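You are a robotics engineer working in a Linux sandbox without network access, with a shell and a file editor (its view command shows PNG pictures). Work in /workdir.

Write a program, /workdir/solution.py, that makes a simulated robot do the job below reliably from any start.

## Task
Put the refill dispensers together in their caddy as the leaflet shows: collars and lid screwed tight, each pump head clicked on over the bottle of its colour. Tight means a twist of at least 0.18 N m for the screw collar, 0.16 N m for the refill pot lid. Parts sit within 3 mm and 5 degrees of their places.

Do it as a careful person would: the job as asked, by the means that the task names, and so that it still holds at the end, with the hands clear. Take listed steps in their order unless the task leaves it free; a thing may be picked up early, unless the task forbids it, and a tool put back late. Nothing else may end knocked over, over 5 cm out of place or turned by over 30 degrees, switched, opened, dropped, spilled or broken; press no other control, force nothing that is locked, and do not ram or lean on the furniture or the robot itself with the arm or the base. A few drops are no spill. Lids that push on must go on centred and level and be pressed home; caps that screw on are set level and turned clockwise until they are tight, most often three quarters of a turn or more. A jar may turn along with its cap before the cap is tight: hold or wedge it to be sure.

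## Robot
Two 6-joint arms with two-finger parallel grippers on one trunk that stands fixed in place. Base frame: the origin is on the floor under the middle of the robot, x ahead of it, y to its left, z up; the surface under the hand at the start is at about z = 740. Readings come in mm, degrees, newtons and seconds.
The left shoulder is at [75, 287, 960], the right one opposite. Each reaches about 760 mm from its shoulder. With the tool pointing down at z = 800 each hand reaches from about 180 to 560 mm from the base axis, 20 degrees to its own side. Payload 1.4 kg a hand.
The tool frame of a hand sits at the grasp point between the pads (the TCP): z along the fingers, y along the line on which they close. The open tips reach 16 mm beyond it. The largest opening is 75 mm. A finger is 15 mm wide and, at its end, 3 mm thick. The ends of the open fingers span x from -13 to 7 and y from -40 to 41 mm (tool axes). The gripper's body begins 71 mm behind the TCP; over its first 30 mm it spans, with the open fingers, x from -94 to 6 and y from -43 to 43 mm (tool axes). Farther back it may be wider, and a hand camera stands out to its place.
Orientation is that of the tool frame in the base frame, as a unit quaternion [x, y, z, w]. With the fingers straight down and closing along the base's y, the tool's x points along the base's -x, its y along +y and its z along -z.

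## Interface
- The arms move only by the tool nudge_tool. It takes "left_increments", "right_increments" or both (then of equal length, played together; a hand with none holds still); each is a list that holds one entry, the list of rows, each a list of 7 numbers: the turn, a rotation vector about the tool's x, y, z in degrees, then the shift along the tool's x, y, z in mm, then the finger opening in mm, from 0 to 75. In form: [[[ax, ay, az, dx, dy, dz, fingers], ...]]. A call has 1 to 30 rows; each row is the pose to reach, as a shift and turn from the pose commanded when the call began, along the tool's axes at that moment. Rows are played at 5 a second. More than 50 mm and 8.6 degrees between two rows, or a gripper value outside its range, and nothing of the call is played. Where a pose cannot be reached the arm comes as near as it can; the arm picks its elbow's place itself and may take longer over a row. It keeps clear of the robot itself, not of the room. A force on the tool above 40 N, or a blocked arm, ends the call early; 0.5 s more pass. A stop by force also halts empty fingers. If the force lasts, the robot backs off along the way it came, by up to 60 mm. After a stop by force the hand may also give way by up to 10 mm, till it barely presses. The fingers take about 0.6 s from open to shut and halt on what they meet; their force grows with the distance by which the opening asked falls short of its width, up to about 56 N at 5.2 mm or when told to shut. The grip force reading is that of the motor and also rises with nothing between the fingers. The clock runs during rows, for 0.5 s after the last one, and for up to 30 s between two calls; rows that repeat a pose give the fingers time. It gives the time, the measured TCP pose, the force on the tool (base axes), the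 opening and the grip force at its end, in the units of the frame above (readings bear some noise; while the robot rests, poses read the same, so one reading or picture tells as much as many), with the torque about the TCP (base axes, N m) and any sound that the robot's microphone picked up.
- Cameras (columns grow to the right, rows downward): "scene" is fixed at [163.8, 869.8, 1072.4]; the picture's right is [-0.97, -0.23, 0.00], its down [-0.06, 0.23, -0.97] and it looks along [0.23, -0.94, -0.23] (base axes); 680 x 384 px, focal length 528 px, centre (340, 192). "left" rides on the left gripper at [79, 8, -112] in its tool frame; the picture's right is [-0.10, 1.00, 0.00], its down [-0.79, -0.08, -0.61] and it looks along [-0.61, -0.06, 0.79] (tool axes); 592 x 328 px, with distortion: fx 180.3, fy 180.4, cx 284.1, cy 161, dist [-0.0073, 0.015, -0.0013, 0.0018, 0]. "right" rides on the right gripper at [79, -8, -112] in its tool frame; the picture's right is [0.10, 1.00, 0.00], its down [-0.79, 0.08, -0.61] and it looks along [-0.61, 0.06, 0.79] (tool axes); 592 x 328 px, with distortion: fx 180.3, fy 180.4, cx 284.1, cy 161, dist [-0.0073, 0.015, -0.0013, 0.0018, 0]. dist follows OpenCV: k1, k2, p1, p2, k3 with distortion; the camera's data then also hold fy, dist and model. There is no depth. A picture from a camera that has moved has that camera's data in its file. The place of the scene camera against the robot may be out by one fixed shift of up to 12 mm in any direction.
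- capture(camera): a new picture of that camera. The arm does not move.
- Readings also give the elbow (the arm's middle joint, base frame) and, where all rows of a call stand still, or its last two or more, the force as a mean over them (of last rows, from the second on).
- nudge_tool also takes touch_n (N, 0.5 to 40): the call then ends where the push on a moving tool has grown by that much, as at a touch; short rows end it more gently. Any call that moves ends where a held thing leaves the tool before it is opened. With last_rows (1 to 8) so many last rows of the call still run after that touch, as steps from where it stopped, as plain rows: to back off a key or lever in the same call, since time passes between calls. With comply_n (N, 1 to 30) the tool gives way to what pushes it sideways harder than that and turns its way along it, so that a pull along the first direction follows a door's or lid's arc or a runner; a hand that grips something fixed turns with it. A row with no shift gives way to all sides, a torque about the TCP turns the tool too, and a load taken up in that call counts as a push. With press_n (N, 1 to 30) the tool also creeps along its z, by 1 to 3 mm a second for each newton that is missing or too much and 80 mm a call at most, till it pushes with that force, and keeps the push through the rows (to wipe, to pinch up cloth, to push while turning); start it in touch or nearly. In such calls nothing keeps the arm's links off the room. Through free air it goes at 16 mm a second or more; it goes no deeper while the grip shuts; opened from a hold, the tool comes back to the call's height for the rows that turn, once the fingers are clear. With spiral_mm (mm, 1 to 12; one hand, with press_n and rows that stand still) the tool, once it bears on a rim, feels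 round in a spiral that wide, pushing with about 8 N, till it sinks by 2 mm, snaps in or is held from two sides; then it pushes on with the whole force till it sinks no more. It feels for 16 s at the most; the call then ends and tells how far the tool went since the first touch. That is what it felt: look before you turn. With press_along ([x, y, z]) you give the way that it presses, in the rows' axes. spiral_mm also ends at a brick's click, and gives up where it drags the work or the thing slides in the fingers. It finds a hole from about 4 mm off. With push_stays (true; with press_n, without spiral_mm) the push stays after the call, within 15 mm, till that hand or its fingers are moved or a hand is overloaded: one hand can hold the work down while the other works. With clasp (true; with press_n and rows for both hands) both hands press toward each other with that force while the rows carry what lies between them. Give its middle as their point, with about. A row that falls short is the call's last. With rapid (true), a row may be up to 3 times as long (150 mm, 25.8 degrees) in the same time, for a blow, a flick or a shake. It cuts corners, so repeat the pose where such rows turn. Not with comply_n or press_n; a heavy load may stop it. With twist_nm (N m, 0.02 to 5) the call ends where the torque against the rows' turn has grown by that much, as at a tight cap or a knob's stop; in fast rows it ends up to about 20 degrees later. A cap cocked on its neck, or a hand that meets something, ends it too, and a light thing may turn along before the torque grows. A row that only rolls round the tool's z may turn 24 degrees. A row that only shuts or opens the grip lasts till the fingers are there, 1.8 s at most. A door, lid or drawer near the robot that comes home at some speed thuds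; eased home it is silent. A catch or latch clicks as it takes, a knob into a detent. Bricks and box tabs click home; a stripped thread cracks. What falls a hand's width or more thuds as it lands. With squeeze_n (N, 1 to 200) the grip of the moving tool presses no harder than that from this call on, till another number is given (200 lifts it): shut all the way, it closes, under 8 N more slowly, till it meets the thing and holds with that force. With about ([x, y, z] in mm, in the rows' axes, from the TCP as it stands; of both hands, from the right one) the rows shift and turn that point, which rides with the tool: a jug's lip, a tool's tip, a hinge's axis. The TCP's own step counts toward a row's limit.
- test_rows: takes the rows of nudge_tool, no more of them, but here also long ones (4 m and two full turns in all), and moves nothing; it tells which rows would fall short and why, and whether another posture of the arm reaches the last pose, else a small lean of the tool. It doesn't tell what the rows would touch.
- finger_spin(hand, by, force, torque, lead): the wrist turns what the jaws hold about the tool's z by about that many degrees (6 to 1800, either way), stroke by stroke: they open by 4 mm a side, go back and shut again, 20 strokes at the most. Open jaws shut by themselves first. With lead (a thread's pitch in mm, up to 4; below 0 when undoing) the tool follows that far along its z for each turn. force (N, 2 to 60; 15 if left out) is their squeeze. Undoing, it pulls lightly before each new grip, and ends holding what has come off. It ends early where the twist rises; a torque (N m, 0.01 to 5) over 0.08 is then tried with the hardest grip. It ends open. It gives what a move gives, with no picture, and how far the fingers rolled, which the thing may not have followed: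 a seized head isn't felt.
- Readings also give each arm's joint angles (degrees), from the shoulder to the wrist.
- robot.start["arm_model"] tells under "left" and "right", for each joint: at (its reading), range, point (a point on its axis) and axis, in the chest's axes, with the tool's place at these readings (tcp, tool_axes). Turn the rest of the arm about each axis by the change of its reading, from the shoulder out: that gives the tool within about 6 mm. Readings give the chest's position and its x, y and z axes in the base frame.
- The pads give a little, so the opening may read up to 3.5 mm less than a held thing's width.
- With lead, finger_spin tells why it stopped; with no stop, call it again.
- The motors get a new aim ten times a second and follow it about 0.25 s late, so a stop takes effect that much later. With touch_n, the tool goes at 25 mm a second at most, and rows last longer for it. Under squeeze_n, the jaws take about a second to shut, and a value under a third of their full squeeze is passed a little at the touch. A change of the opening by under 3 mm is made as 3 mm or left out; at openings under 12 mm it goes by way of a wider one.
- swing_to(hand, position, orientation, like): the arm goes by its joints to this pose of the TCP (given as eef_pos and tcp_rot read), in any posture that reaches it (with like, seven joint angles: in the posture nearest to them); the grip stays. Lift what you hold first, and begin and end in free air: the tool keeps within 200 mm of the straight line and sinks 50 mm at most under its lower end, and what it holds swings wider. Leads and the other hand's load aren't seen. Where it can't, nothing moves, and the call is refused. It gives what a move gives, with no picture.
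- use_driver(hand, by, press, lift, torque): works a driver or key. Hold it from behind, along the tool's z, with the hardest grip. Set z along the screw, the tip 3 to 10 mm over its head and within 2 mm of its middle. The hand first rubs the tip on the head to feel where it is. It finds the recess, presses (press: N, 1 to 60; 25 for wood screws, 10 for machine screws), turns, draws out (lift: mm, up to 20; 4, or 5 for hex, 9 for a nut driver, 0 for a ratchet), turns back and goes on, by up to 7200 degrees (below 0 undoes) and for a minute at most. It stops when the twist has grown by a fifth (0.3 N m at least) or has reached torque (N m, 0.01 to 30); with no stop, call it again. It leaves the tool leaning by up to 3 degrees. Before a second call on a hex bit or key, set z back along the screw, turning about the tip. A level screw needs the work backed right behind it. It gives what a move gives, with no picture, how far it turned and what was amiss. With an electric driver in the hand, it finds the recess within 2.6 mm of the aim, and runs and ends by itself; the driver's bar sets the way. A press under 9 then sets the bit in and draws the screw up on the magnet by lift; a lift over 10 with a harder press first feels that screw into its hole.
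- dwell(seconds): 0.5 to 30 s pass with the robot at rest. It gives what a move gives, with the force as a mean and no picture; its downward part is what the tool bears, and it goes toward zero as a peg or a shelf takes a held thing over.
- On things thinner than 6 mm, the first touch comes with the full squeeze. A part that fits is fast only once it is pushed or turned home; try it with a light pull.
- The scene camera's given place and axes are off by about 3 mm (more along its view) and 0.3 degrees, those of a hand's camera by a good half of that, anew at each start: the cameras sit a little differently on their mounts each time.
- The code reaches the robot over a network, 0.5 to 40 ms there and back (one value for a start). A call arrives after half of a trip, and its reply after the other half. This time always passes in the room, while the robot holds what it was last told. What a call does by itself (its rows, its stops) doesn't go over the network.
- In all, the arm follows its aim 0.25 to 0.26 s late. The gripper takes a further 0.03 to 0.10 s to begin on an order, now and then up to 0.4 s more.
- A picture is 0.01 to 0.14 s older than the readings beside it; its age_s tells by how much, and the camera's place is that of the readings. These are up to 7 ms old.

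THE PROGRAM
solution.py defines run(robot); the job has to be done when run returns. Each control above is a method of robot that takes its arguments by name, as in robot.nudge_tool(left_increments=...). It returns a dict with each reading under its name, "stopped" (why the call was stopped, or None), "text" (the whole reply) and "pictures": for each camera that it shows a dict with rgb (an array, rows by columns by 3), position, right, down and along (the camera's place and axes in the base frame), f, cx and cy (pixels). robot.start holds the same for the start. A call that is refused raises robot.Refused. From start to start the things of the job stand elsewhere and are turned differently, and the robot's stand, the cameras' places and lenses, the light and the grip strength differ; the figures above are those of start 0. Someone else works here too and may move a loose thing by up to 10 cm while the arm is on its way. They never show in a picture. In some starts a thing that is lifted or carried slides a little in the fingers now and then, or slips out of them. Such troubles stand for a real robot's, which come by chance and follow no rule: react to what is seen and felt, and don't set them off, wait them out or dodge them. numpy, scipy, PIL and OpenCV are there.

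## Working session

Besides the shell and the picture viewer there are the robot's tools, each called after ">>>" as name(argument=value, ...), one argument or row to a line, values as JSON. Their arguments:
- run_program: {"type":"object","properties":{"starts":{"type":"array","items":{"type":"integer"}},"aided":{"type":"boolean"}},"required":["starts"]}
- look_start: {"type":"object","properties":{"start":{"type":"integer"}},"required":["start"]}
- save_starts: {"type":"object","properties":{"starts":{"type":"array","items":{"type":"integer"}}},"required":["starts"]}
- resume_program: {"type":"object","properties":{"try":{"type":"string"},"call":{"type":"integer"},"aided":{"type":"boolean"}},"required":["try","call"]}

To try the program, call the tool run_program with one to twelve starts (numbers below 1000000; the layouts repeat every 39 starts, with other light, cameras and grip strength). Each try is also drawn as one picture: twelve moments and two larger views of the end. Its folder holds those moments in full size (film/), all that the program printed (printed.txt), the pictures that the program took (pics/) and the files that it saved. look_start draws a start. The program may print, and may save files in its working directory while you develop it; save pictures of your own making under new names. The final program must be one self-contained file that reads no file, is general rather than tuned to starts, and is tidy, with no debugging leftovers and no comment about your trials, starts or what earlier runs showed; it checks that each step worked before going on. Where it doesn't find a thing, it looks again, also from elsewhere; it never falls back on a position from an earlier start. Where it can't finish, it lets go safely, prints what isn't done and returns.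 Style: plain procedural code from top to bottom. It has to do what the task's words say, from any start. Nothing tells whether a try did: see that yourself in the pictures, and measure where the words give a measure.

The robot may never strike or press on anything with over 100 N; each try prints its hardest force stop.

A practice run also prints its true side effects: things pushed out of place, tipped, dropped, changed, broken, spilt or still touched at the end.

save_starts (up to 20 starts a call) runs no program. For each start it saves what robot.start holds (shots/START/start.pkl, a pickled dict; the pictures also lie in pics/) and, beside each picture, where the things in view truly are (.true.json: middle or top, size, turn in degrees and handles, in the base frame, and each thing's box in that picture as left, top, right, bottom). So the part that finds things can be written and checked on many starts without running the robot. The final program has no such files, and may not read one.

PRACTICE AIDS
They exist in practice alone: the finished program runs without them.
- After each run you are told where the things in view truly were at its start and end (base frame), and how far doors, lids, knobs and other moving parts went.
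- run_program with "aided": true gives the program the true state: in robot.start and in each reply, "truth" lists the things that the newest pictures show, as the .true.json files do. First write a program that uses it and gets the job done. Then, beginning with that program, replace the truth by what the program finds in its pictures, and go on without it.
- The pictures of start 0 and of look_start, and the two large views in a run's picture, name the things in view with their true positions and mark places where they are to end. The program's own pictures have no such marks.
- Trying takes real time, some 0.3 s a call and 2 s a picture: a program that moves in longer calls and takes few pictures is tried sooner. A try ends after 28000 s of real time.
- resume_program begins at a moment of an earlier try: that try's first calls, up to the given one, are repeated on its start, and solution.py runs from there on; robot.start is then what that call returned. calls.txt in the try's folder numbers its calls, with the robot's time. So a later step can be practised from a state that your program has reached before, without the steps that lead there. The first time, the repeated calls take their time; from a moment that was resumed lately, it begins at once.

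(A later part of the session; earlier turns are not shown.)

```bash
cd /workdir; cat src/62_looking.py src/65_grips.py
```

```text
# ---------------------------------------------------------------- looking closely

def hidden_share(eye, target, blinds):
    """How much of what lies round a point these things hide from an eye."""
    points = target + 8 * np.vstack([np.eye(3), -np.eye(3)])
    return np.any([is_hidden(apply(inverse(b.T), eye), apply(inverse(b.T), points), b.kind, 3) for b in blinds], 0).mean()


def viewpoint(target, distance, skip=(), direction=None):
    """The best hand and pose for a picture of a point, if asked from a direction; and how bad they are."""
    best = np.inf, None, None
    blinds = [thing for thing in things_of("rack", *RESTS) if thing not in skip]
    hands = [hand for hand in SIDE if S.holding[hand] is None]
    for hand, yaw, pitch, lean, extra in itertools.product(hands, (0, -35, 35, -70, 70), (12, 25, 0, 38, 50), (19, 7), (0, 35, 70)):
        R = tool_axes(bearing(target - shoulder(hand)) + yaw, pitch)
        ray = R @ rot_y(-lean) @ UP
        eye = target - (distance + extra) * ray
        cost = 0.5 * (hand != S.working) + (extra / 40) ** 2 + 4 * (pitch > 40)
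        cost += 12 * (1 + ray @ direction) if direction is not None else (yaw / 90) ** 2 + ((pitch + lean - 30) / 25) ** 2
        T = pose(eye - R @ MOUNT[hand][:3, 3], R)
        if cost < best[0] and (cost := cost + stance_cost(hand, T, 75, 0, wanted=35)) < best[0]:
            best = min(best, (cost + 8 * hidden_share(eye, target, blinds), hand, T), key=lambda option: option[0])
    return best


def look_at(target, distance, skip=(), direction=None):
    _, hand, T = viewpoint(target, distance, skip, direction)
    if hand is None:
        raise Mishap("no hand can get a view of the place")
    travel(hand, T, 75)
    return look(hand)


def slant(angle):
    """The direction of a camera that looks down at a slant, from the robot's side or by an angle beside it."""
    return unit(UP - 0.6 * heading(angle))


def standing(thing, loose, upward=0.3):
    """The freedoms of a thing that stands on something."""
    is_round = thing.kind in ("lid", "collar", "insert") and abs(thing.T[2, 2]) > 0.9
    return [loose, loose, upward, 0.1, 0.1, 0.01 if is_round else loose * (3 if thing.kind == "head" else 1)]


def refit(thing, views, spread, reaches=(4, 3, 2, 2), scatter=0.0, about=None):
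    """Fits a thing anew near where it is thought to be; tells whether the views bear that out, None where they hide it."""
    others = [other for other in things_of("rack", *RESTS) if other is not thing]
    shifts = [np.zeros(3)] + [scatter * heading(angle) for angle in range(0, 360, 60) if scatter]
    starts = [moved(thing.T, np.r_[shift, 0, 0, yaw]) for shift in shifts for yaw in ((0, -8, 8) if thing.kind == "head" else (0,))]
    fits = [fit_edges(thing, T, views, spread, reaches, others, SWELL[thing.kind], about) for T in starts]
    fit = max(fits, key=lambda fit: fit.match - 0.012 * np.linalg.norm((fit.T - thing.T)[:3, 3]))
    note("  refit", thing.kind, fit.count, round(fit.match, 2), round(fit.size, 3), difference(fit.T, thing.T))
    if fit.count < 12:
        return None
    if fit.match < (0.55 if thing.kind in ("caddy", "rack") else 0.45):
        return False
    thing.T, thing.match = fit.T, fit.match
    if thing is S.caddy:
        follow_caddy()
    return True


def rack_places():
    return [things_of("rack")[0].T @ pose([along, 0, 10]) for along in RACK_HOLES]


def in_rack(thing):
    return thing.kind == "insert" and thing.seat is None and thing.T[2, 2] > 0.9


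def resight(thing, views, loose, reaches=(4, 3, 2, 2), scatter=0.0):
    """Like refit for a thing that stands about; an insert in the rack is placed by the rack."""
    if in_rack(thing):
        rack, board = things_of("rack")[0], things_of("board")[0]
        rack.T = board.T @ pose([0, RACK_Y, BOARD_TOP])
        if refit(rack, views[-1:], [4, 4, 1, 0.2, 0.2, 2], (6, 4, 3, 2, 2), 6):
            board.T = pose([*apply(rack.T, [0, -RACK_Y, 0])[:2], TABLE], rot_z(bearing(rack.T[:, 0])))
            for insert in filter(in_rack, things_of("insert")):
                insert.T = min(rack_places(), key=lambda T: np.linalg.norm((T - insert.T)[:3, 3]))
            sight = pose(thing.T[:3, 3], rot_z(bearing((thing.T - views[-1].camera)[:, 3])))
            return refit(thing, views, [0.3, 1.5, 0.3, 0.1, 0.1, 0.01], (3, 2, 2), about=sight)
    is_grazing = unit(views[-1].camera[:3, 3] - centre(thing))[2] < 0.45
    return refit(thing, views, standing(thing, loose, 1.5 if is_grazing else 0.3), reaches, scatter)


def sweeps(last):
    """Ever more pictures in which to look for a thing: round its last place, then all over the table."""
    if last is not None:
        yield [look_at(last, 300, direction=slant(angle)) for angle in (-50, 50)]
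    board, tray = things_of("board")[0], things_of("tray")[0]
    sides = [(board, -1), (tray, 1)] if last is None or last[1] < 0 else [(tray, 1), (board, -1)]
    for near, side in sides:
        yield [look_at(near.T[:3, 3] + [x, side * y, 0], 270, direction=unit(UP - [0.4, 0, 0]))
               for x, y in ((-90, 110), (150, 90), (150, -90), (-90, -110), (-60, -280), (120, -280))]


def locate(thing):
    """Finds a loose thing from close by, and looks farther round where it is not at its last place."""
    last, views = None if thing.T is None else centre(thing), []
    distance = 190 + np.linalg.norm(extent(thing.kind)[1])
    for direction in () if last is None else (None, slant(-45), slant(45)) if in_rack(thing) else (None,):
        views.append(look_at(last, distance, [thing], direction))
        if in_rack(thing) and resight(thing, views[-1:], 3, scatter=4):
            return
    if views and find(thing, views, last) and thing.score > 1.5 and thing.T[2, 2] > 0.9:
        return
    for views in itertools.chain([views] if views else [], sweeps(last)):
        if find(thing, views):
            place = centre(thing)
            close = [look_at(place, distance, [thing], slant(angle)) for angle in (-45, 45)]
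            if find(thing, close, place):
                return
    if thing.T is not None and not in_rack(thing):
        thing.T = None
    raise Mishap("it is not to be seen")


def follow_caddy():
    """Moves what sits in the caddy along with it."""
    for thing in S.things:
        if thing.seat is not None:
            thing.T = seat_at(*thing.seat)


def seat_at(pocket, height):
    return S.caddy.T @ seat_pose(pocket, height)


def likely_caddies(views):
    """Poses near which the views may show the caddy, going by its empty pockets and by the colours of its jars."""
    jars, yaw = [jar for jar in things_of(*JARS) if jar.seat], bearing(S.caddy.T[:, 0])
    guesses = [pose(T[:3, 3], rot_z(yaw + wrap(bearing(T[:, 0]) - yaw, 180))) @ pose([along, 0, 0])
               for view in views if len(jars) < 3 for _, T in caddy_guesses(view)[:2] for along in (0, -62, 62)]
    layers = []
    for jar in jars:
        share, x = share_maps(views, (jar.colour,), jar.T[2, 3] + SOLIDS[jar.kind][0][2][2])[0], POCKETS[jar.seat[0]]
        layers += [(share, x - 20, x + 20, -20, 20, 2), (share, x - 32, x + 32, -32, 32, -0.7)]
    if layers:
        T = best_patch(layers, yaw + np.arange(-60, 61, 4), True)
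        guesses += [T] + [moved(T, np.r_[size * heading(angle), 0, 0, 0]) for size in (9, 18) for angle in range(0, 360, 45)]
    return guesses


def locate_caddy():
    """Finds the caddy from close by, and looks farther round where it is not at its last place."""
    caddy, inside = S.caddy, [thing for thing in S.things if thing.seat]
    enough = 0.75 - 0.035 * min(len(inside), 4)

    def shows(view):
        return refit(caddy, [view], standing(caddy, 5), (6, 4, 3, 2, 2)) and caddy.match > enough

    first = look_at(centre(caddy), 260, inside + [caddy])
    if shows(first):
        return
    for views in itertools.chain([[first]], sweeps(centre(caddy))):
        fits = [fit_edges(caddy, T, views, standing(caddy, 10), (7, 5, 3, 2, 2), inside) for T in likely_caddies(views)]
        best = max(fits, key=lambda fit: fit.match * (fit.count > 60))
        note("  caddy search", len(views), best.count, best.match, difference(best.T, caddy.T))
        if best.match > enough and best.count > 60:
            caddy.T = best.T
            follow_caddy()
            if shows(look_at(centre(caddy), 260, inside + [caddy])):
                return
    raise Mishap("the caddy is not to be seen")


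def lettering(view, side):
    """How much more fine detail the middle of a long side of the caddy has than the wood round it."""
    along, up = np.meshgrid(np.arange(-60, 60.1, 0.5), np.arange(4, 26.1, 0.5))
    face = apply(S.caddy.T, np.stack([along, np.full_like(along, 38 * side), up], -1))
    light = np.log(sample(view.image.mean(2), project(view.lens, view.camera, face), cv2.INTER_CUBIC).clip(0) + 4)
    detail = np.abs(cv2.GaussianBlur(light, (0, 0), 1.5, sigmaY=2.5) - cv2.GaussianBlur(light, (0, 0), 6, sigmaY=2.5))
    band = np.abs(up - 15) < 5
    return np.percentile(detail[band & (np.abs(along) < 26)], 75) / np.percentile(detail[np.abs(along) > 32], 75)


def find_front():
    """Tells the caddy's front by its logo, and turns its pose round where that is on the other side."""
    caddy, votes = S.caddy, []
    faces = [(side, apply(caddy.T, [0, 38 * side, 15]), unit(1.3 * side * caddy.T[:3, 1] + UP)) for side in (-1, 1)]
    side, middle, direction = min(faces, key=lambda face: viewpoint(face[1], 150, [caddy], face[2])[0])
    for turn in (0, -25, 25):
        view = look_at(middle, 150, [caddy], rot_z(turn) @ direction)
        if not refit(caddy, [view], standing(caddy, 5), (6, 4, 3, 2, 2)):
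            raise Mishap("it is not where it was")
        votes.append(np.log(lettering(view, side) / 1.7))
        note("  lettering", side, np.exp(votes[-1]) * 1.7)
        if abs(sum(votes)) > 0.35:
            break
    if (sum(votes) > 0) == (side > 0):
        caddy.T = caddy.T @ pose([0, 0, 0], rot_z(180))
# ---------------------------------------------------------------- choosing grips

# Width, height of the pads' middle over the foot, and how far that point lies beyond the TCP.
GRIP = {"bottle": (40, 60, 0), "pot": (40, 35, 7), "lid": (43.4, 11, 8), "collar": (30, 11.5, 8),
        "head": (18, 11.5, 8), "insert": (12, 97, 8), "caddy": (21, 23, 6)}
# From what height a thing is taken, and from what height it is put.
RISE = {"bottle": (60, 45), "pot": (50, 45), "lid": (45, 30), "collar": (45, 50), "head": (45, 30),
        "insert": (95, 100), "caddy": (45, 20)}
# After what turn about its axis a thing looks the same, as far as grips go.
PERIOD = {"bottle": 90, "pot": 90, "lid": 15, "collar": 15, "insert": 15, "head": 360, "caddy": 360}
DRAG = 75.0
ENDWISE = (13.5, 166.5, 193.5, 346.5)  # grips on a head from its back to the tip of its nozzle


def grips(kind, rolls):
    """The grips on a kind of thing, as the hand's yaw, pitch and roll in the thing's frame."""
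    yaws = {"caddy": (90, 270), "head": (65, 90, 115, 262, 270, 278) + ENDWISE}.get(kind, range(0, 360, PERIOD[kind]))
    low, high = {"caddy": (7.5, 45), "insert": (-45, 60)}.get(kind, (-180, 180))
    return itertools.product(yaws, np.arange(low, high, 7.5), rolls)


def grip_width(kind, yaw):
    return 35 if yaw in ENDWISE else GRIP[kind][0]


@functools.lru_cache(None)
def grip_pose(kind, yaw, pitch, roll=0):
    """The tool's pose in the frame of a thing that it grips."""
    _, height, beyond = GRIP[kind]
    R = tool_axes(yaw, pitch, roll)
    if yaw in ENDWISE:
        return pose([0, -8.5, 11 if 0 < pitch < 75 else 13.5] - R @ [0, 0, 11], R)
    return pose(height * UP - beyond * R[:, 2], R)


def sinking(T, size, opening):
    """By how much a pose has to be raised for the fingers to stay off the ground between two openings."""
    balls = np.vstack([gripper_balls(round(gap)) for gap in (size, (size + opening) / 2, opening)])
    return max(2.5 - headroom(placed(T, balls[balls[:, 3] == 0])), 0)


def stack_at(T):
    """The things that stand on the upright axis through pose T."""
    return [thing for thing in things_of(*RESTS) if np.linalg.norm((thing.T - T)[:2, 3]) < 8]


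def stances(thing, places, putting, seated=False, rolls=(0,)):
    """For each hand and grip, the cheapest of the places (cost, pose) at which it can take or put the thing."""
    kind, best = thing.kind, {}
    for extra, T in sorted(places, key=lambda place: place[0]):
        skip = [thing] + (stack_at(T) if seated else []) + (things_of("rack") if kind == "insert" and T[2, 2] > 0.9 else [])
        for grip in grips(kind, rolls):
            yaw, pitch, roll = grip
            P, size = T @ grip_pose(kind, *grip), grip_width(kind, yaw)
            if P[2, 2] > -0.55 or abs(P[2, 1]) > 0.1 + abs(roll) / 57 or seated and yaw in ENDWISE:
                continue
            base = extra + ((180 - tilt_of(P)) / 28) ** 2 + (roll / 12) ** 2
            base += 1.5 * np.cos(np.radians(yaw)) ** 2 * seated + (yaw in ENDWISE) * (2 + 8 * (P[2, 0] < -0.45 and not putting))
            base += (kind == "head") * seated * (max(abs(pitch) - 15, 0) / 5) ** 2
            base += sum(5 * (np.abs(difference(P, failed)) < 15).all() for failed in thing.failed)
            hands = [hand for hand in SIDE if base < best.get((hand, grip), (np.inf,))[0] and joint_room(joints_at(hand, P)) > 3]
            opening, allowed = size + (10 if putting else 17), 9 if putting or yaw in ENDWISE else 5.5
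            sink = sinking(P, size, opening) if hands and P[2, 3] < TABLE + 45 else 0
            for hand in hands if sink < allowed else ():
                known = best.get((hand, grip), (np.inf,))[0]
                cost = base + (2.4 * sink / allowed) ** 2 + stance_cost(hand, raised(P, sink), opening, RISE[kind][putting], skip)
                if cost < known and not putting and kind != "insert":
                    eye = (P @ MOUNT[hand])[:3, 3]
                    cost += sum(1.5 * hidden_share(eye + UP * z, apply(T, middle_of(kind)), things_of("rack")) for z in (0, 12, 45))
                if cost < known:
                    best[hand, grip] = cost, T
    return best


def endings(kind, puts, slack=(0,), known=()):
    """For each way to hold a thing, the cheapest of these puts and those known; it may be let go askew by the slack."""
    ends = dict(known)
    for ((hand, put), (cost, T)), askew in itertools.product(puts.items(), slack):
        key, end = (hand, put[0] % PERIOD[kind], wrap(put[1] + askew), put[2]), (cost + (askew / 7) ** 2, put, T)
        ends[key] = min(ends.get(key, end), end, key=lambda option: option[0])
    return ends


def link(kind, takes, ends):
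    """The cheapest way to take and put with one grip."""
    plan = SimpleNamespace(cost=np.inf)
    for (hand, take), (cost, _) in takes.items():
        more, put, T = ends.get((hand, take[0] % PERIOD[kind], *take[1:]), (np.inf, None, None))
        if cost + more < plan.cost:
            plan = SimpleNamespace(cost=cost + more, hand=hand, take=take, put=put, goal=T,
                                   turn=grip_pose(kind, *put) @ inverse(grip_pose(kind, *take)))
    return plan


def room_map(skip):
    """For each cell of the table, how far it is to the nearest thing or edge."""
    free = S.table.astype(np.uint8)
    for thing in things_of("tray", "board", "leaflet", "wall", "rack", *RESTS):
        for points in hulls(thing.kind) if thing is not skip else ():
            cells = cv2.convexHull(np.round((apply(thing.T, points)[:, 1::-1] - [YS[0], XS[0]]) / CELL).astype(np.int32))
            cv2.drawContours(free, [cells], 0, 0, 1 if thing.kind in ("tray", "board") else -1)
    return CELL * cv2.distanceTransform(free, cv2.DIST_L2, 5)


def room_for(kind, R, spots, room):
    """How much room a thing, turned by R, has on each of the spots."""
    points = spots[:, None] + ((thing_balls(kind)[:, :3] - middle_of(kind)) @ R.T)[:, :2]
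    return sample(room, (points[..., ::-1] - [YS[0], XS[0]]) / CELL).min(1)


def free_places(thing, R, room, count):
    """Places (cost, pose) in easy reach where the thing, turned by R, has room to rest."""
    spots = np.array(list(itertools.product(range(270, 520, 15), range(-480, 481, 15))), float)
    gaps = room_for(thing.kind, R, spots, room)
    costs = (np.maximum(45 - gaps, 0) / 16) ** 2 + np.where(gaps > 9, 0, np.inf)
    costs += (np.linalg.norm(spots - centre(thing)[:2], axis=1) / 300) ** 2
    costs += np.min([((np.linalg.norm(spots - shoulder(hand)[:2], axis=1) - 350) / 70) ** 2 for hand in SIDE], 0)
    places = []
    while len(places) < count and costs.min() < np.inf:
        spot = spots[costs.argmin()]
        places.append((costs.min(), resting(thing.kind, R, spot)))
        costs[np.linalg.norm(spots - spot, axis=1) < 70] = np.inf
    return places


def plan_relay(thing, takes, ends):
    """The best move to another place on the table, counting the moves that take the thing on from there.

    A small thing that stands far out may be taken with the fingers leaning sideways.
    """
    kind, room, best, rolls = thing.kind, room_map(thing), SimpleNamespace(cost=np.inf), (0,)
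    if kind in ("lid", "collar", "head") and abs(thing.T[2, 2]) > 0.9 and all(cost > 6 for cost, _ in takes.values()):
        rolls = (0, -8, 8, -16, 16)
        takes = stances(thing, [(0, thing.T)], False, rolls=rolls)
    for rest in sorted(RESTS[kind], key=lambda R: -R[2, 2]):
        if takes and rest[2, 2] > thing.T[2, 2] - 0.2:
            yaws = range(0, PERIOD[kind] if abs(rest[2, 2]) > 0.9 else 360, 30)
            places = [(cost + 2 + link(kind, stances(thing, [(0, T)], False), ends).cost, T)
                      for yaw in yaws for cost, T in free_places(thing, rot_z(yaw) @ rest, room, 3)]
            puts = stances(thing, [place for place in places if place[0] < best.cost], True, rolls=rolls)
            slack = (0,) if kind == "caddy" else (0, -7.5, 7.5, -15, 15)
            best = min(best, link(kind, takes, endings(kind, puts, slack)), key=lambda plan: plan.cost)
            ends = endings(kind, puts, slack, ends)
    return best


def plan_drag(thing):
    """The best hand, first pose and pull for shut fingertips that lean onto a thing's far edge from the robot's side."""
    best, points = (np.inf, None, None, None), placed(thing.T, thing_balls(thing.kind))
    for hand, aside, spin, lean, short in itertools.product(SIDE, (0, -15, 15, -30, 30, -45, 45), (-90, 90), (45, 52, 58), (0, 7, 14)):
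        course = bearing(centre(thing) - shoulder(hand)) + aside
        R, pull = tool_axes(course, lean) @ rot_z(spin), -DRAG * heading(course)
        beyond = ((points[:, :3] - centre(thing)) @ heading(course)).max() + 5 - short
        T = pose(np.r_[centre(thing)[:2], points[:, 2].max() + 3] + beyond * heading(course) - 16 * R[:, 2], R)
        cost = (aside / 30) ** 2 + (lean / 40) ** 2 + (short / 5) ** 2 + 5 * (ground_at(centre(thing) + pull) != ground_at(centre(thing)))
        cost += sum(stance_cost(hand, pose(share * pull) @ T, 0, rise, [thing], 8) for share, rise in ((0, 6), (0.5, 6), (1, 35)))
        cost += (max(8 - clearance(np.vstack([points + np.r_[share * pull, 0] for share in (0.5, 1)]), [thing]), 0) / 4) ** 2
        best = min(best, (cost, hand, T, pull), key=lambda option: option[0])
    return best


def caddy_places():
    """Places (cost, pose) for the caddy at which both hands can work on it."""
    room, places = room_map(S.caddy), []
    spots = np.array(list(itertools.product(range(300, 481, 15), range(-150, 166, 15))), float)
    for yaw in range(0, 181, 10):
        pockets = spots[:, None] + np.outer(POCKETS, heading(yaw)[:2])
        left, right = (np.linalg.norm(pockets - shoulder(hand)[:2], axis=2) for hand in SIDE)
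        costs = (np.maximum(np.c_[right[:, :3] - 400, left[:, :3] - 460, left[:, 3] - 420], 0) ** 2).sum(1) / 40 ** 2
        costs += (np.maximum(320 - pockets[..., 0], 0) ** 2).sum(1) / 25 ** 2 + 2 * np.cos(np.radians(yaw)) ** 2
        gaps = room_for("caddy", rot_z(yaw), spots, room)
        costs += (np.maximum(35 - gaps, 0) / 14) ** 2
        places += [(cost, pose([*spot, TABLE], rot_z(yaw))) for cost, spot, gap in zip(costs, spots, gaps) if gap > 11]
    return sorted(places, key=lambda place: place[0])[:10]
```

```bash
cd /workdir; cat src/70_handling.py src/75_screwing.py
```

```text
# ---------------------------------------------------------------- taking and putting

SQUEEZE = {"bottle": 200, "pot": 200, "lid": 30, "collar": 30, "head": 200, "insert": 25, "caddy": 200}
WEIGHT = {"bottle": 0.8, "pot": 0.5, "lid": 0.1, "collar": 0.1, "head": 0.1, "insert": 0.1, "caddy": 1.5}


def held_pose(hand):
    return tool(hand) @ S.holding[hand].held


def measure_load(thing, views, T, before):
    """The pose of a thing in the fingers of a tool at T; it may have slid down and tipped about their line."""
    others, swell = [other for other in things_of("rack", *RESTS) if other is not thing], SWELL[thing.kind]
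    pads = pose(apply(T, [0, 0, GRIP[thing.kind][2]]), rot_z(bearing(T[:, 1]) - 90))
    tips = thing.kind in ("bottle", "pot", "insert")
    firm = fit_edges(thing, before, views, [0.15, 0.4, 0.15, 0.2, 0.2, 0.3], (2, 2), others, swell, pads)
    slid = max((fit_edges(thing, turned(raised(before, -slide), pads[:3, 3], tilt * pads[:3, 1]), views,
                          [0.15, 0.4, 2, 0.2, 2 if tips else 0.5, 0.3], (3, 2, 2), others, swell, pads)
                for slide in (0, 3, 6, 9, 12) for tilt in ((0, -4, 4) if tips else (0,))),
               key=lambda fit: fit.match - 0.006 * np.abs(difference(fit.T, before)[2:]).sum())
    drift = np.abs(difference(firm.T, before)[:3]).max()
    return slid if slid.match > max(firm.match + 0.1 - 0.15 * (drift > 1), 0.6) and slid.T[2, 3] < before[2, 3] + 1 else firm


def check_load(hand):
    """Measures anew how the held thing lies in the fingers; a thin insert is seen against three backgrounds."""
    thing, start, views = S.holding[hand], aim(hand), []
    for aside in (-9, 9, 0) if thing.kind == "insert" else (0,):
        if views or aside:
            go(hand, start @ pose([0, aside, 0]))
        views.append(look(hand))
    for view in views:
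        view.camera = views[-1].camera
    fit = measure_load(thing, views, tool(hand), held_pose(hand))
    note("  load", thing.kind, fit.count, round(fit.match, 2), round(fit.size, 3), difference(fit.T, held_pose(hand)), width(hand))
    thing.T, thing.held = fit.T, inverse(tool(hand)) @ fit.T
    return views[-1]


def shut_on(hand, expected, squeeze):
    """Shuts the fingers; opens them again where they do not hold something of the expected width."""
    opening = S.opening[hand]
    play(hand, [S.q[hand]] * 2, 0, 1, squeeze_n=squeeze)
    if not -5 < width(hand) - expected < 3 + expected / 12:
        found = width(hand)
        set_fingers(hand, opening)
        raise Mishap(f"the fingers shut to {found:.0f} mm instead of {expected:.0f} mm")


def pick(thing, plan):
    """Comes down on a thing with two looks on the way, grips it and lifts it."""
    hand, kind, views = plan.hand, thing.kind, []
    grip, size = grip_pose(kind, *plan.take), grip_width(kind, plan.take[0])

    def over(height):
        return raised(thing.T @ grip, height + sinking(thing.T @ grip, size, size + 17))

    thing.failed.append(over(0))
    travel(hand, over(45), size + 17)
    for height, reaches in ((12, (6, 4, 3, 2, 2)), (0, (4, 3, 2, 2))):
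        views.append(look(hand))
        if resight(thing, views[-1:], 4, reaches) is False or not in_rack(thing) and resight(thing, views, 2) is False:
            raise Mishap("it is not where it was")
        creep(hand, over(height), 12 if height else 4)
    if settle(hand, over(0), 0.8) > 3:
        raise Mishap("the hand does not get down to it")
    if plan.take[0] in ENDWISE and thing.T[2, 2] < 0.9:
        creep(hand, over(-6), 2)
    shut_on(hand, size, 20 if plan.take[0] in ENDWISE else SQUEEZE[kind])
    T = tool(hand)
    thing.T = pose(-T[:3, 1] * (inverse(T) @ thing.T @ grip)[1, 3]) @ thing.T
    refit(thing, [look(hand)], standing(thing, 0.4 if in_rack(thing) else 1.5), scatter=1.5)
    thing.home, thing.held, thing.seat, thing.failed, S.holding[hand] = thing.T, inverse(T) @ thing.T, None, [], thing
    note("  shut", width(hand), difference(thing.held, inverse(grip)))
    S.load[hand] = lead_for(hand, S.q[hand], UP * WEIGHT[kind], np.zeros(3))
    shift(hand, UP * (92 if in_rack(thing) else 25), pace=12)
    if kind != "insert":
        check_load(hand)


def empty(hand):
    thing = S.holding[hand]
    thing.T = held_pose(hand)
    thing.held, S.holding[hand], S.load[hand] = None, None, np.zeros(6)


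def withdraw(hand, height):
    """Lifts the hand straight up, as far as the arm's reach lets it."""
    for rise in range(int(height), 0, -5):
        if straight(hand, aim(hand), raised(tool(hand), rise)):
            go(hand, raised(tool(hand), rise), pace=12)
            return


def let_go(hand, rise=45):
    opening = min(width(hand) + 12, 75)
    empty(hand)
    set_fingers(hand, opening)
    withdraw(hand, rise)


def bear(hand, T, force, radii=(0, 0), turns=0.0):
    """Pushes the held thing down with a force at its pose T, circling from one radius to the other."""
    held, rows = S.holding[hand].held, []
    shares = np.linspace(0, 1, int(7 * turns))
    offsets = [np.interp(s, (0, 1), radii) * heading(360 * turns * s) for s in shares] + [np.zeros(3)] * 3
    for offset in offsets:
        q = joints_at(hand, moved(T @ inverse(held), np.r_[offset, 0, 0, 0]))
        if joint_room(q) < 0:
            raise Mishap("a pose is out of reach")
        rows.append(q + S.load[hand] + lead_for(hand, q, -UP * force, held[:3, 3]))
    play(hand, filled(hand, rows, 5, 1.2))


def relax(hand):
    """Takes a push off slowly."""
    play(hand, filled(hand, [S.q[hand] + S.load[hand]] * 2, 8, 2))


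def hold_at(hand, T, tolerance=0.6):
    """Brings the held thing to pose T; tells whether it has got there."""
    held = S.holding[hand].held
    return settle(hand, T @ inverse(held), tolerance, held[:3, 3]) < 3


def set_down(hand, T, rest):
    """Puts the held thing on the table at pose T, from which it settles into the resting pose."""
    thing = S.holding[hand]
    T = resting(thing.kind, T[:3, :3], apply(rest, middle_of(thing.kind)))
    travel(hand, raised(T, 22) @ inverse(thing.held))
    check_load(hand)
    T = raised(T, sinking(T @ inverse(thing.held), width(hand), width(hand) + 12))
    creep(hand, raised(T, 1) @ inverse(thing.held))
    bear(hand, T, 1 + WEIGHT[thing.kind])
    let_go(hand, 60)
    thing.T = rest


def drag(thing):
    """Pulls a thing that cannot be gripped where it is toward the robot, with the fingertips on its top."""
    cost, hand, T, pull = plan_drag(thing)
    note(" drag", cost, hand, T, pull)
    if cost == np.inf:
        raise Mishap("no hand can get at it")
    end = pose(pull) @ T
    travel(hand, raised(end, 30), 0)
    creep(hand, raised(end, 6), 12)
    if settle(hand, raised(T, 4), 1.2, tries=4) < 4:
        way = straight(hand, T, end, 8) or [S.q[hand]]
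        play(hand, filled(hand, [q + lead_for(hand, q, -2.5 * UP, 16 * UP) for q in way[:1] * 3 + way + way[-1:]], 8, 2))
        thing.T = pose(pull) @ thing.T
        relax(hand)
    go(hand, raised(end, 8), pace=12)
    withdraw(hand, 30)


def fetch(thing, goals, seated):
    """Takes a thing up so that it can be put at one of the goals; where no grip does, it is moved on the table first."""
    kind = thing.kind
    for _ in range(6):
        locate_caddy() if thing is S.caddy else locate(thing)
        takes, ends = stances(thing, [(0, thing.T)], False), endings(kind, stances(thing, goals(), True, seated))
        plan = link(kind, takes, ends)
        relay = plan_relay(thing, takes, ends) if plan.cost > 14 else SimpleNamespace(cost=np.inf)
        note(" plan", thing.kind, thing.colour, centre(thing), round(tilt_of(thing.T)), round(bearing(thing.T[:, 0])), len(takes), len(ends),
             [(round(p.cost, 1), p.hand, p.take, p.put, p.goal[:3, 3], round(tilt_of(p.goal))) for p in (plan, relay) if hasattr(p, "hand")])
        if plan.cost < relay.cost + 6:
            pick(thing, plan)
            return plan
        if relay.cost < np.inf:
            pick(thing, relay)
            set_down(relay.hand, relay.goal @ relay.turn, relay.goal)
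        elif ends and not in_rack(thing):
            drag(thing)
        else:
            break
    raise Mishap("no grip takes it there")


def put_aside(hand):
    """Puts the held thing on a free spot of the table, or an insert back into the rack."""
    thing = S.holding[hand]
    if thing.kind == "insert" and thing.home[2, 2] > 0.9:
        base = raised(thing.home, -REST["insert"])
        travel(hand, raised(base, HOVER["insert"][0]) @ inverse(thing.held))
        if not (descend(hand, base) and hold_at(hand, raised(base, CATCH["insert"] + 3)) and feel_in(hand, base)):
            raise Mishap("it does not go back into the rack")
        let_go(hand)
        return
    thing.T, room = held_pose(hand), room_map(thing)
    places = [(cost + stance_cost(hand, T @ inverse(thing.held), width(hand) + 12, RISE[thing.kind][1]), T)
              for yaw in range(0, 360, 45) for cost, T in free_places(thing, rot_z(yaw) @ thing.home[:3, :3], room, 3)]
    cost, T = min(places, key=lambda place: place[0], default=(np.inf, None))
    if cost == np.inf:
        raise Mishap("there is no place to put it")
    set_down(hand, T, T)


def recover():
    """Gets the hands empty and clear after a mishap; tells whether they are."""
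    try:
        for hand in sorted(SIDE, key=lambda hand: hand != S.working):
            thing = S.holding[hand]
            if thing is not None and width(hand) < 3:
                empty(hand)
                thing.T = resting(thing.kind, RESTS[thing.kind][0], centre(thing))
            if hand == S.working:
                relax(hand)
                if S.holding[hand] is None and S.opening[hand] == 0:
                    set_fingers(hand, min(width(hand) + 12, 75))
                withdraw(hand, 50 if S.holding[hand] is None else RISE[thing.kind][1])
            if S.holding[hand] is not None:
                put_aside(hand)
    except Mishap as mishap:
        print(f"getting clear: {mishap}")
        return False
    return True
# ---------------------------------------------------------------- screwing

LEAD = 3.0
TIGHT = 0.28  # N m, well above what is asked for and well below what strips a thread


def stroke_range(hand, cap, pitch):
    """The longest run of grip yaws, in the cap's frame, over which the hand can turn it."""
    outward = bearing(cap.T[:3, 3] - shoulder(hand)) - bearing(cap.T[:, 0])
    runs = [[]]
    for yaw in outward + np.arange(-105, 106, 7.5):
        if stance_cost(hand, cap.T @ grip_pose(cap.kind, yaw, pitch), GRIP[cap.kind][0] + 11, 16, stack_at(cap.T)) < 2.5:
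            runs[-1].append(yaw)
        else:
            runs.append([])
    run = max(runs, key=len) or [0]
    return run[0], run[-1]


def best_strokes(cap):
    """The hand and pitch that turn the cap farthest in one stroke, and the yaws at the stroke's ends."""
    options = [(hand, pitch, *stroke_range(hand, cap, pitch)) for hand in SIDE for pitch in (0, 8, 15, 22, 30)]
    hand, pitch, last, first = max(options, key=lambda o: min(o[3] - o[2], 150) - 1.5 * o[1] + 20 * (o[0] == S.working) - 200 * (o[3] - o[2] < 20))
    if first - last < 20:
        raise Mishap("no hand can turn it there")
    return hand, pitch, last, first


def arc(hand, cap, pitch, start, end, step, force=0.0):
    """The joints that take the hand round the cap's axis between two yaws, pushing down with a force."""
    rows = []
    for yaw in np.linspace(start, end, int(abs(end - start) / step) + 2)[1:]:
        grip = grip_pose(cap.kind, yaw, pitch)
        q = joints_at(hand, cap.T @ grip)
        rows.append(q + lead_for(hand, q, -UP * force, inverse(grip)[:3, 3]))
    return rows


def yaw_on(hand, cap, near):
    """The hand's yaw in the cap's frame."""
    return near + wrap(bearing((inverse(cap.T) @ tool(hand))[:, 1]) - 90 - near)


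def twist_of(hand):
    """The clockwise twist with which the hand turns, without the joints' friction."""
    return S.reading[hand + "_ft_torque"][2] - 0.04


def tighten(hand, cap, pitch, yaw, last):
    """Turns on in small steps, pressing down so that the caddy stays; tells whether the cap got tight."""
    firm = 0
    while yaw - 4 > last - 8 and firm < 2:
        rows = arc(hand, cap, pitch, yaw, yaw - 3.6, 1.5, 10.0)
        play(hand, rows + rows[-1:])
        yaw = yaw_on(hand, cap, yaw)
        note("   tighten", round(yaw, 1), round(twist_of(hand), 2), S.reading[hand + "_ft_torque"])
        firm = firm + 1 if twist_of(hand) > TIGHT else 0
    return firm == 2


def screw(cap):
    """Turns a cap that sits on its neck clockwise, stroke by stroke, till it is tight."""
    hand, pitch, last, first = best_strokes(cap)
    note("  strokes", hand, pitch, round(last), round(first))
    size, turn, tight = GRIP[cap.kind][0], 0.0, False
    travel(hand, raised(cap.T @ grip_pose(cap.kind, first, pitch), 30), size + 11)
    sight_pocket(look(hand), cap.seat[0])
    while not tight:
        if turn > 1400:
            raise Mishap("it turns without getting tight")
        settle(hand, cap.T @ grip_pose(cap.kind, first, pitch), 1.0, tries=3)
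        shut_on(hand, size, 45)
        rows = arc(hand, cap, pitch, first, last, 7 if turn < 400 else 4, 2.5)
        stopped = play(hand, rows + rows[-1:], twist_nm=0.15)
        yaw = yaw_on(hand, cap, (first + last) / 2)
        note("  stroke", round(turn + first - yaw), stopped, round(twist_of(hand), 2), difference(tool(hand), cap.T @ grip_pose(cap.kind, yaw, pitch))[:3], width(hand))
        if stopped or twist_of(hand) > 0.15:
            tight = tighten(hand, cap, pitch, yaw, last)
            yaw = yaw_on(hand, cap, yaw)
        turn += first - yaw
        height = max(cap.seat[1] - LEAD * (first - yaw) / 360, HOME[cap.kind])
        cap.T, cap.seat = raised(cap.T, height - cap.seat[1]), (cap.seat[0], height)
        relax(hand)
        set_fingers(hand, size + 11)
        if not tight:
            play(hand, arc(hand, cap, pitch, yaw, first, 8))
    withdraw(hand, 45)
```

```bash
cd /workdir; cat src/80_job.py src/60_clear.py
```

```text
# ---------------------------------------------------------------- the job

COLOURS = ("green", "blue", "pink", "gold")  # of the jars, pocket by pocket
# Heights of a part's foot over the pocket's floor: where it may catch, where it comes to rest, and where it ends.
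CATCH = {"bottle": 22, "pot": 22, "insert": 32, "collar": 95, "lid": 56, "head": 122.5}
REST = {"bottle": 0, "pot": 0, "insert": 14, "collar": 88, "lid": 50, "head": 119}
HOME = {"bottle": 0, "pot": 0, "insert": 14, "collar": 82, "lid": 45, "head": 114}
# The heights at which it halts on its way down, and the force with which it is felt in.
HOVER = {"bottle": (47, 27), "pot": (47, 27), "insert": (114, 102, 83, 38), "collar": (138, 126, 112),
         "lid": (78, 62), "head": (147, 129)}
FEEL = {"bottle": 4.5, "pot": 4.5, "insert": 2.5, "collar": 3.5, "lid": 3.5, "head": 2.5}
# Where it is tried in turn, along the camera's view and across it.
TRIALS = ((0, 0), (2.5, 0), (-2.5, 0), (0, 2.2), (0, -2.2), (4.5, 0), (-4.5, 0))


def parts_in(pocket):
    return [thing for thing in S.things if thing.seat is not None and thing.seat[0] == pocket]


def sight_pocket(view, pocket):
    """Measures where the caddy and the jar in a pocket stand; gives the pose of that jar's foot or of the pocket."""
    seen = refit(S.caddy, [view], standing(S.caddy, 3))
    follow_caddy()
    axis = seat_at(pocket, 0)
    for jar in parts_in(pocket):
        if jar.kind in JARS and refit(jar, [view], standing(jar, 1)):
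            axis[:2, 3], seen = jar.T[:2, 3], seen or jar.match > 0.6
    if not seen:
        raise Mishap("the caddy is not where it was")
    for part in parts_in(pocket):
        part.T = raised(axis, part.seat[1])
    return axis


def height_over(hand, base):
    return held_pose(hand)[2, 3] - base[2, 3]


def bring_over(hand, pocket, turn):
    """Holds a part high over its pocket, and has the caddy looked for where it is not below."""
    thing = S.holding[hand]
    tops = [part.seat[1] + 2 * middle_of(part.kind)[2] for part in S.things if part.seat is not None]
    for _ in range(3):
        high = drawn_in(hand, seat_at(pocket, max(HOVER[thing.kind][0], max(tops, default=0) + 10)) @ turn @ inverse(thing.held))
        if high is None:
            raise Mishap("the caddy is out of reach")
        travel(hand, high)
        if refit(S.caddy, [look(hand)], standing(S.caddy, 4), (6, 4, 3, 2, 2)):
            break
        locate_caddy()


def descend(hand, base):
    """Lowers the held part to just over where it may catch; tells whether nothing has held it up."""
    return all(hold_at(hand, raised(base, height), 1.2) for height in HOVER[S.holding[hand].kind][1:])


def feel_in(hand, base):
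    """Lowers the held part, circling where it catches; tells whether it has come to rest in its place."""
    kind = S.holding[hand].kind
    catch, rest, force = CATCH[kind], REST[kind], FEEL[kind]
    through = catch - min(3.5, (catch - rest) / 2)
    bear(hand, raised(base, catch - 2), force - 1.5)
    note("  touch", difference(held_pose(hand), base))
    for radii in ((0.5, 2.5), (2.5, 4.5)):
        bear(hand, raised(base, catch), force, radii, 3)
        note("  wiggle", difference(held_pose(hand), base))
        if height_over(hand, base) < through:
            break
    height = through + 1
    while rest + 1 < height_over(hand, base) < height - 1:
        height = height_over(hand, base)
        bear(hand, pose([*held_pose(hand)[:2, 3], base[2, 3] + max(height - 6, rest)], base[:3, :3]), force - 0.5, (1, 1), 1)
        note("  down", difference(held_pose(hand), base))
    return height_over(hand, base) < min(rest + 6, through)


def press_on(hand, base):
    """Sets the held head on its stem and presses where it sinks; tells whether it has snapped on."""
    touch = raised(base, CATCH["head"] - 2)
    bear(hand, touch, 1.5)
    note("  touch", difference(held_pose(hand), base))
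    top = height_over(hand, base)
    bear(hand, touch, FEEL["head"], (0.5, 2.5), 3)
    note("  wiggle", difference(held_pose(hand), base))
    for force in (8, 13, 17, 21):
        bear(hand, pose([*held_pose(hand)[:2, 3], base[2, 3] + REST["head"]], base[:3, :3]), force)
        note("  press", force, difference(held_pose(hand), base), "snap" in S.reading["text"])
        sunk = top - height_over(hand, base)
        if "snap" in S.reading["text"] or force < 20 and sunk > 8.5:
            return True
        if sunk < 0.17 * force:
            break
    return False


def check_seat(thing, pocket, height):
    """Looks, if need be also from elsewhere, whether a part sits at this height in its pocket; gives its turn there."""
    thing.seat = pocket, height
    follow_caddy()
    for angle in (None, 0, 50):
        view = look(S.working) if angle is None else look_at(centre(thing), 170, parts_in(pocket), slant(angle))
        sight_pocket(view, pocket)
        seat = thing.T
        seen = refit(thing, [view], [0.5, 0.5, 3, 1, 1, standing(thing, 2)[5]]) and thing.match > 0.55
        miss, thing.T = difference(thing.T, seat), seat
        note("  seat", seen, miss)
        if seen and abs(miss[2]) < 5:
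            return miss[5]
    thing.seat = None
    raise Mishap("it does not sit in its place")


def place_caddy():
    """Stands the caddy where both hands can work on it."""
    if not S.front_known:
        locate_caddy()
        find_front()
        S.front_known = True
    plan = fetch(S.caddy, caddy_places, False)
    set_down(plan.hand, plan.goal, plan.goal)
    locate_caddy()


def put_in(thing, pocket):
    """Puts a jar into its pocket, an insert into its bottle, a cap on its neck or a head on its stem."""
    kind = thing.kind
    plan = fetch(thing, lambda: [(0, seat_at(pocket, REST[kind]))], True)
    hand = plan.hand
    bring_over(hand, pocket, plan.turn)
    for ahead, aside in TRIALS:
        travel(hand, seat_at(pocket, HOVER[kind][0]) @ plan.turn @ inverse(thing.held))
        base = sight_pocket(check_load(hand), pocket) @ plan.turn
        if descend(hand, base):
            base = sight_pocket(look(hand) if kind == "insert" else check_load(hand), pocket) @ plan.turn
            base = pose(rot_z(bearing(tool(hand)[:, 1]) - 90) @ [ahead, aside, 0]) @ base
            hold_at(hand, raised(base, CATCH[kind] + 3))
            note("  hover", difference(held_pose(hand), base))
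            if press_on(hand, base) if kind == "head" else feel_in(hand, base):
                break
        relax(hand)
        withdraw(hand, HOVER[kind][0] - height_over(hand, base))
    else:
        raise Mishap("it does not go in")
    relax(hand)
    thing.seat = pocket, (HOME if kind == "head" else REST)[kind]
    let_go(hand, 55 if kind == "bottle" else 40)


def set_in(thing, pocket):
    """Puts a part in its place unless it is there already, and checks it; gives its turn against that place."""
    if thing.seat is None:
        put_in(thing, pocket)
    return check_seat(thing, *thing.seat)


def screw_on(cap, pocket):
    set_in(cap, pocket)
    screw(cap)
    check_seat(cap, pocket, HOME[cap.kind])


def click_on(head, pocket):
    """Clicks a head on and turns it till its nozzle points to the caddy's front."""
    for _ in range(4):
        askew = set_in(head, pocket)
        if abs(askew) < 2.5:
            return
        options = stances(head, [(0, head.T)], True, True)
        if not options:
            break
        hand, grip = min(options, key=lambda option: options[option][0] + 2 * (option[0] != S.working))
        as_it_is = turned(head.T @ grip_pose("head", *grip), head.T[:3, 3], askew * UP)
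        travel(hand, raised(as_it_is, 25), 30)
        settle(hand, as_it_is, 0.8)
        shut_on(hand, GRIP["head"][0], 15)
        creep(hand, turned(tool(hand), head.T[:3, 3], -askew * UP))
        relax(hand)
        set_fingers(hand, 30)
        withdraw(hand, 40)
    raise Mishap("its nozzle does not point to the front")


def next_of(kind, colour=None):
    """A part of this kind that is not yet in the caddy; one whose place is known comes first."""
    loose = [thing for thing in S.things if thing.kind == kind and colour in (None, thing.colour) and thing.seat is None]
    return min(loose, key=lambda thing: np.inf if thing.T is None else thing.T[0, 3])


def look_round():
    """Calibrates the arms and finds the furniture and the parts."""
    views, T = learn_the_arms()
    learn_wood(views)
    S.caddy = new_thing("caddy", T)
    find_furniture(views)
    for T in rack_places():
        new_thing("insert", T, "white")
    for kind, colour in ([("bottle", colour) for colour in COLOURS[:3]] + [(kind, "gold") for kind in ("pot", "lid") + 3 * ("collar",)]
                         + [("head", colour) for colour in COLOURS[:3]]):
        find(new_thing(kind, None, colour), views)


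def stand_back():
    """Lets go of what a hand still holds, as low over the table as it can, and parks the hands."""
    for hand in SIDE:
        thing = S.holding[hand]
        if thing is not None:
            thing.T = held_pose(hand)
            for _, T in free_places(thing, thing.T[:3, :3], room_map(thing), 1):
                set_down(hand, T, T)
    if S.working is not None:
        travel(S.working, parking_pose(S.working))


def achieve(what, step, *arguments):
    """Tries a step till it has worked, getting clear after each mishap; tells whether it has."""
    note("STEP", what)
    for S.attempt in range(6):
        try:
            if S.attempt and S.front_known:
                locate_caddy()
            step(*arguments)
            return True
        except Mishap as mishap:
            print(f"{what}: {mishap}")
        if not any(recover() for _ in range(3)):
            break
    return False


def run(robot):
    begin(robot)
    jars = (("pot", 3), ("bottle", 0), ("bottle", 1), ("bottle", 2))
    steps = [(f"the {COLOURS[pocket]} {kind} into its pocket", set_in, kind, COLOURS[pocket], pocket) for kind, pocket in jars]
    steps += [(f"an insert into the {COLOURS[pocket]} bottle", set_in, "insert", None, pocket) for pocket in range(3)]
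    steps += [(f"a collar on the {COLOURS[pocket]} bottle", screw_on, "collar", None, pocket) for pocket in range(3)]
    steps += [(f"the {COLOURS[pocket]} head on its bottle", click_on, "head", COLOURS[pocket], pocket) for pocket in range(3)]
    steps += [("the lid on the pot", screw_on, "lid", None, 3)]
    left = [what for what, *_ in steps]
    if achieve("looking round", look_round) and achieve("the caddy to a handy place", place_caddy):
        for what, step, kind, colour, pocket in steps:
            if not achieve(what, step, next_of(kind, colour), pocket):
                break
            left.remove(what)
    achieve("the hands clear", stand_back)
    print("Not done: " + "; ".join(left) if left else "All done.")
# ---------------------------------------------------------------- keeping clear

@functools.lru_cache(None)
def gripper_balls(opening):
    """Balls that make up the hand, as rows of centre and radius in the tool frame."""
    balls = []
    for z in (16, 10, 3, -4, -12, -20, -29, -38, -48, -56, -62, -70):
        front = np.interp(-z, (-16, 20, 48, 62), (-6, -42, -74, -94))
        thick = np.interp(-z, (-16, 20, 48, 62), (3, 11, 22, 26))
        thin = np.interp(-z, (20, 48), (3, thick))
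        for share in np.linspace(0, 1, int((7 - front) / 12) + 2):
            for outward in (0, thick + share * (thin - thick)):
                balls += [(7 + share * (front - 7), side * (opening / 2 + outward), z, 0) for side in (-1, 1)]
    balls += [(x, y, -86, 16) for x in (-79, -56, -32, -9) for y in (-28, -9, 9, 28)]
    balls += [(-44, 0, -120, 32), (-44, 0, -166, 45), (87, 0, -123, 25)] + [(x, 0, -127, 8) for x in (5, 25, 45)]
    return np.array(balls)


@functools.lru_cache(None)
def thing_balls(kind):
    """Points on a thing's skin, in the form of gripper_balls."""
    points = []
    for is_round, low, high in SOLIDS[kind]:
        for z in np.linspace(low[2], high[2], int((high[2] - low[2]) / 12) + 2):
            if is_round:
                points += [high[0] * heading(angle) + z * UP for angle in range(0, 360, 45)]
            else:
                xs, ys = (np.linspace(low[i], high[i], int((high[i] - low[i]) / 14) + 2) for i in (0, 1))
                points += [(x, y, z) for x in xs for y in ys[[0, -1]]] + [(x, y, z) for x in xs[[0, -1]] for y in ys]
    return np.c_[points, np.zeros(len(points))]


def placed(T, balls):
    return np.c_[apply(T, balls[:, :3]), balls[:, 3]]


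def gap_to(thing, balls):
    """The least distance between balls and a thing."""
    local = (balls[:, :3] - thing.T[:3, 3]) @ thing.T[:3, :3]
    nearest = np.inf
    for is_round, low, high in SOLIDS[thing.kind]:
        out = np.abs(local - (low + high) / 2) - (high - low) / 2
        if is_round:
            out = np.c_[np.hypot(local[:, 0], local[:, 1]) - high[0], out[:, 2]]
        distance = np.linalg.norm(np.maximum(out, 0), axis=1) + np.minimum(out.max(1), 0)
        nearest = min(nearest, (distance - balls[:, 3]).min())
    return nearest


def clearance(balls, skip=()):
    """The least distance between balls and the things that stand about, up to 40."""
    nearest = 40.0
    low, high = (balls[:, :3] - balls[:, 3:]).min(0) - nearest, (balls[:, :3] + balls[:, 3:]).max(0) + nearest
    for thing in things_of("shelf", "leaflet", "wall", "cloth", "rack", *RESTS):
        if thing.held is None and thing not in skip:
            middle, half = extent(thing.kind)
            middle, half = apply(thing.T, middle), np.abs(thing.T[:3, :3]) @ half
            if (middle + half > low).all() and (middle - half < high).all():
                nearest = min(nearest, gap_to(thing, balls))
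    return nearest


def headroom(balls):
    """How far the lowest ball is over the table or a board."""
    return (balls[:, 2] - balls[:, 3] - ground_at(balls[:, :3], 5)).min()


def hand_balls(hand):
    """The hand with what it holds."""
    balls, load = gripper_balls(round(width(hand))), S.holding[hand]
    return balls if load is None else np.vstack([balls, placed(load.held, thing_balls(load.kind))])


def arm_balls(hand, q):
    """Balls that make up the elbow, the forearm and the wrist's motors, in the base frame."""
    _, points, axes = arm_chain(hand, q + S.zero[hand])
    middles = [points[2], (points[2] + points[3]) / 2, points[3], points[4] + 55 * SIDE[hand] * axes[4]]
    return placed(S.stand[hand], np.c_[middles, [55, 45, 45, 42]])


def drawn_in(hand, T):
    """The pose, brought toward the shoulder as far as the arm's reach asks for; or None."""
    inward = unit((shoulder(hand) - T[:3, 3]) * [1, 1, 0])
    for distance in range(0, 160, 10):
        nearer = pose(T[:3, 3] + distance * inward, T[:3, :3])
        if joint_room(joints_at(hand, nearer)) > 3:
            return nearer
    return None


def travel(hand, goal, opening=None):
    """Takes the hand up, across and down to the goal, no higher than it must go to clear everything."""
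    if S.working not in (None, hand):
        travel(S.working, parking_pose(S.working))
    S.working = hand
    start, balls = aim(hand), hand_balls(hand)
    if opening is not None:
        balls = np.vstack([balls, gripper_balls(round(opening))])
    enough = min(4, *(clearance(placed(T, balls)) - 1 for T in (start, goal)))
    is_plumb = np.abs(difference(goal, start)[[0, 1, 3, 4, 5]]).max() < 8
    ways = [(0, [S.aim[hand]], way) for way in [straight(hand, start, goal, 20)] if way and is_plumb]
    for height in () if ways else np.arange(min(start[2, 3], goal[2, 3]), 1100, 20):
        a, b = (drawn_in(hand, raised(T, height - T[2, 3])) if height > T[2, 3] else T for T in (start, goal))
        up, down = (None, None) if a is None or b is None else (straight(hand, start, a, 25), straight(hand, b, goal, 20))
        if up and down:
            qa, qb = up[-1], joints_at(hand, b)
            across = np.vstack([part for q in np.linspace(qa, qb, 4 + int(np.abs(qb - qa).max() / 2.5))
                                for part in (placed(tool_at(hand, q), balls), arm_balls(hand, q) - [0, 0, 0, 12])])
            ends = clearance(np.vstack([placed(tool_at(hand, q), balls) for q in up + down]))
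            lack = max(17 - min(clearance(across), headroom(across)), 0) + 3 * max(enough - ends, 0)
            ways.append((lack, up, sweep(hand, qa, qb) + down))
            if lack == 0:
                break
    lack, up, onward = min(ways, key=lambda way: way[0], default=(np.inf, None, None))
    if lack > 0:
        note("  travel lacks", round(lack, 1))
    if lack > 25:
        raise Mishap("there is no free way")
    play(hand, up + onward + onward[-1:], opening, len(up) - 1)
    check_way(hand)


def stance_cost(hand, T, opening, rise, skip=(), wanted=12.0):
    """How bad it is to come down from a height to pose T and work there; infinite where it cannot be done."""
    q = joints_at(hand, T)
    room = joint_room(q)
    if room < 4 or (room := min(room, joint_room(joints_at(hand, raised(T, rise))))) < 4:
        return np.inf
    balls = placed(T, gripper_balls(round(opening)))
    column = np.vstack([balls + [0, 0, z, 0] for z in np.linspace(0, rise, int(np.ceil(rise / 15)) + 1)])
    gap = min(clearance(np.vstack([column, arm_balls(hand, q)]), skip), headroom(balls[balls[:, 3] > 0]))
    if gap < wanted / 4:
        return np.inf
    return (max(22 - room, 0) / 12) ** 2 + (3 * max(1 - gap / wanted, 0)) ** 2 + (q[5] / 100) ** 2
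```

```bash
cd /workdir; for r in runs/037_*; do echo "== $r"; grep -v '^\[[0-9]*\]  \|STEP\|== check\|calib' $r/full.txt | cut -c1-150; grep -c 'travel lacks' $r/full.txt; done; ls runs/037_start18 | grep -v state_; cat runs/037_start18/printed.txt | head; cat tmp/mv.py tmp/j.py tmp/f.py
```

```text
== runs/037_start104
[790] All done.
0
== runs/037_start108
[736] the pink head on its bottle: the fingers shut to 17 mm instead of 35 mm
[746] the pink head on its bottle: it is not where it was
[867] All done.
0
== runs/037_start11
[605] the pink head on its bottle: the fingers shut to 0 mm instead of 35 mm
[780] All done.
0
== runs/037_start12
[830] All done.
0
== runs/037_start13
[708] All done.
0
== runs/037_start18
 [  0.87   0.35   0.35 169.15]
 [ -0.     0.71  -0.71 810.31]
 [  0.     0.     0.     1.  ]] [-64.89 -37.61  -0.  ]
 [  0.98   0.16   0.16 142.89]
 [ -0.     0.71  -0.71 794.31]
 [  0.     0.     0.     1.  ]] [-73.17 -16.45  -0.  ]
[345] the pink bottle into its pocket: it does not go in
[953] All done.
0
== runs/037_start45
[716] the lid on the pot: the hand does not get down to it
[808] All done.
0
== runs/037_start62
[602] the blue head on its bottle: the fingers shut to 17 mm instead of 35 mm
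[782] All done.
0
== runs/037_start67
[825] All done.
0
== runs/037_start72
[741] the lid on the pot: the caddy is not where it was
[762] All done.
1
== runs/037_start93
[610] the blue head on its bottle: the fingers shut to 17 mm instead of 35 mm
[850] All done.
0
== runs/037_start94
[68] the caddy to a handy place: it is not where it was
[686] the lid on the pot: the hand does not get down to it
[805] All done.
0
calls.txt
film
film.png
full.txt
log.pkl
pics
printed.txt
solution.py
[345] the pink bottle into its pocket: it does not go in
[953] All done.
"""which things moved between captures while not held"""
import sys,pickle,numpy as np
for run in sys.argv[1:]:
    D=pickle.load(open(f'/workdir/runs/{run}/log.pkl','rb')); last={}
    print(run)
    for l in D['log']:
        for t in l.get('truth') or []:
            if 'board' in t['name']:
                k=t['name']; c=np.array(t['centre'])
                if k in last and (np.linalg.norm(c-last[k][1])>2.5 or abs(t['yaw']-last[k][2])>1.5): print('  ',k,last[k][0],'->',l['n'],last[k][1],c,t['yaw'])
                last[k]=(l['n'],c,t['yaw'])
"""jumps: things that moved while not held"""
exec(open('/workdir/dev/lab.py').read())
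for run in sys.argv[1:]:
    D=pickle.load(open(f'/workdir/runs/{run}/log.pkl','rb')); seen=[]; out=[]
    for l in D['log']:
        if l['call']!='capture': continue
        for t in l.get('truth') or []:
            if not any(k in t['name'] for k in ('dispenser','collar','head','pot','caddy','insert')): continue
            c=np.array(t['centre'])
            if c[2]>830: continue
            if not any(s[0]==t['name'] and np.linalg.norm(s[1]-c)<12 for s in seen):
                seen.append((t['name'],c))
                held=[x for x in l['things'] if x[4] is not None]
                if l['n']>58 and not (held and held[0][1] in t['name'].replace('dispenser','bottle')) and not (c[0]<345 and abs(c[1]-30)<150): out.append((l['n'],t['name'],c.round().tolist(),t['tilt']))
    print(run,out)
"""f.py run a b: the log lines of these calls"""
import sys,re
for l in open(f'/workdir/runs/{sys.argv[1]}/full.txt'):
    m=re.match(r'\[(\d+)\]',l)
    if m and int(sys.argv[2])<=int(m[1])<=int(sys.argv[3]): print(re.sub(r'\s+',' ',l)[:int(sys.argv[4]) if len(sys.argv)>4 else 170])
```

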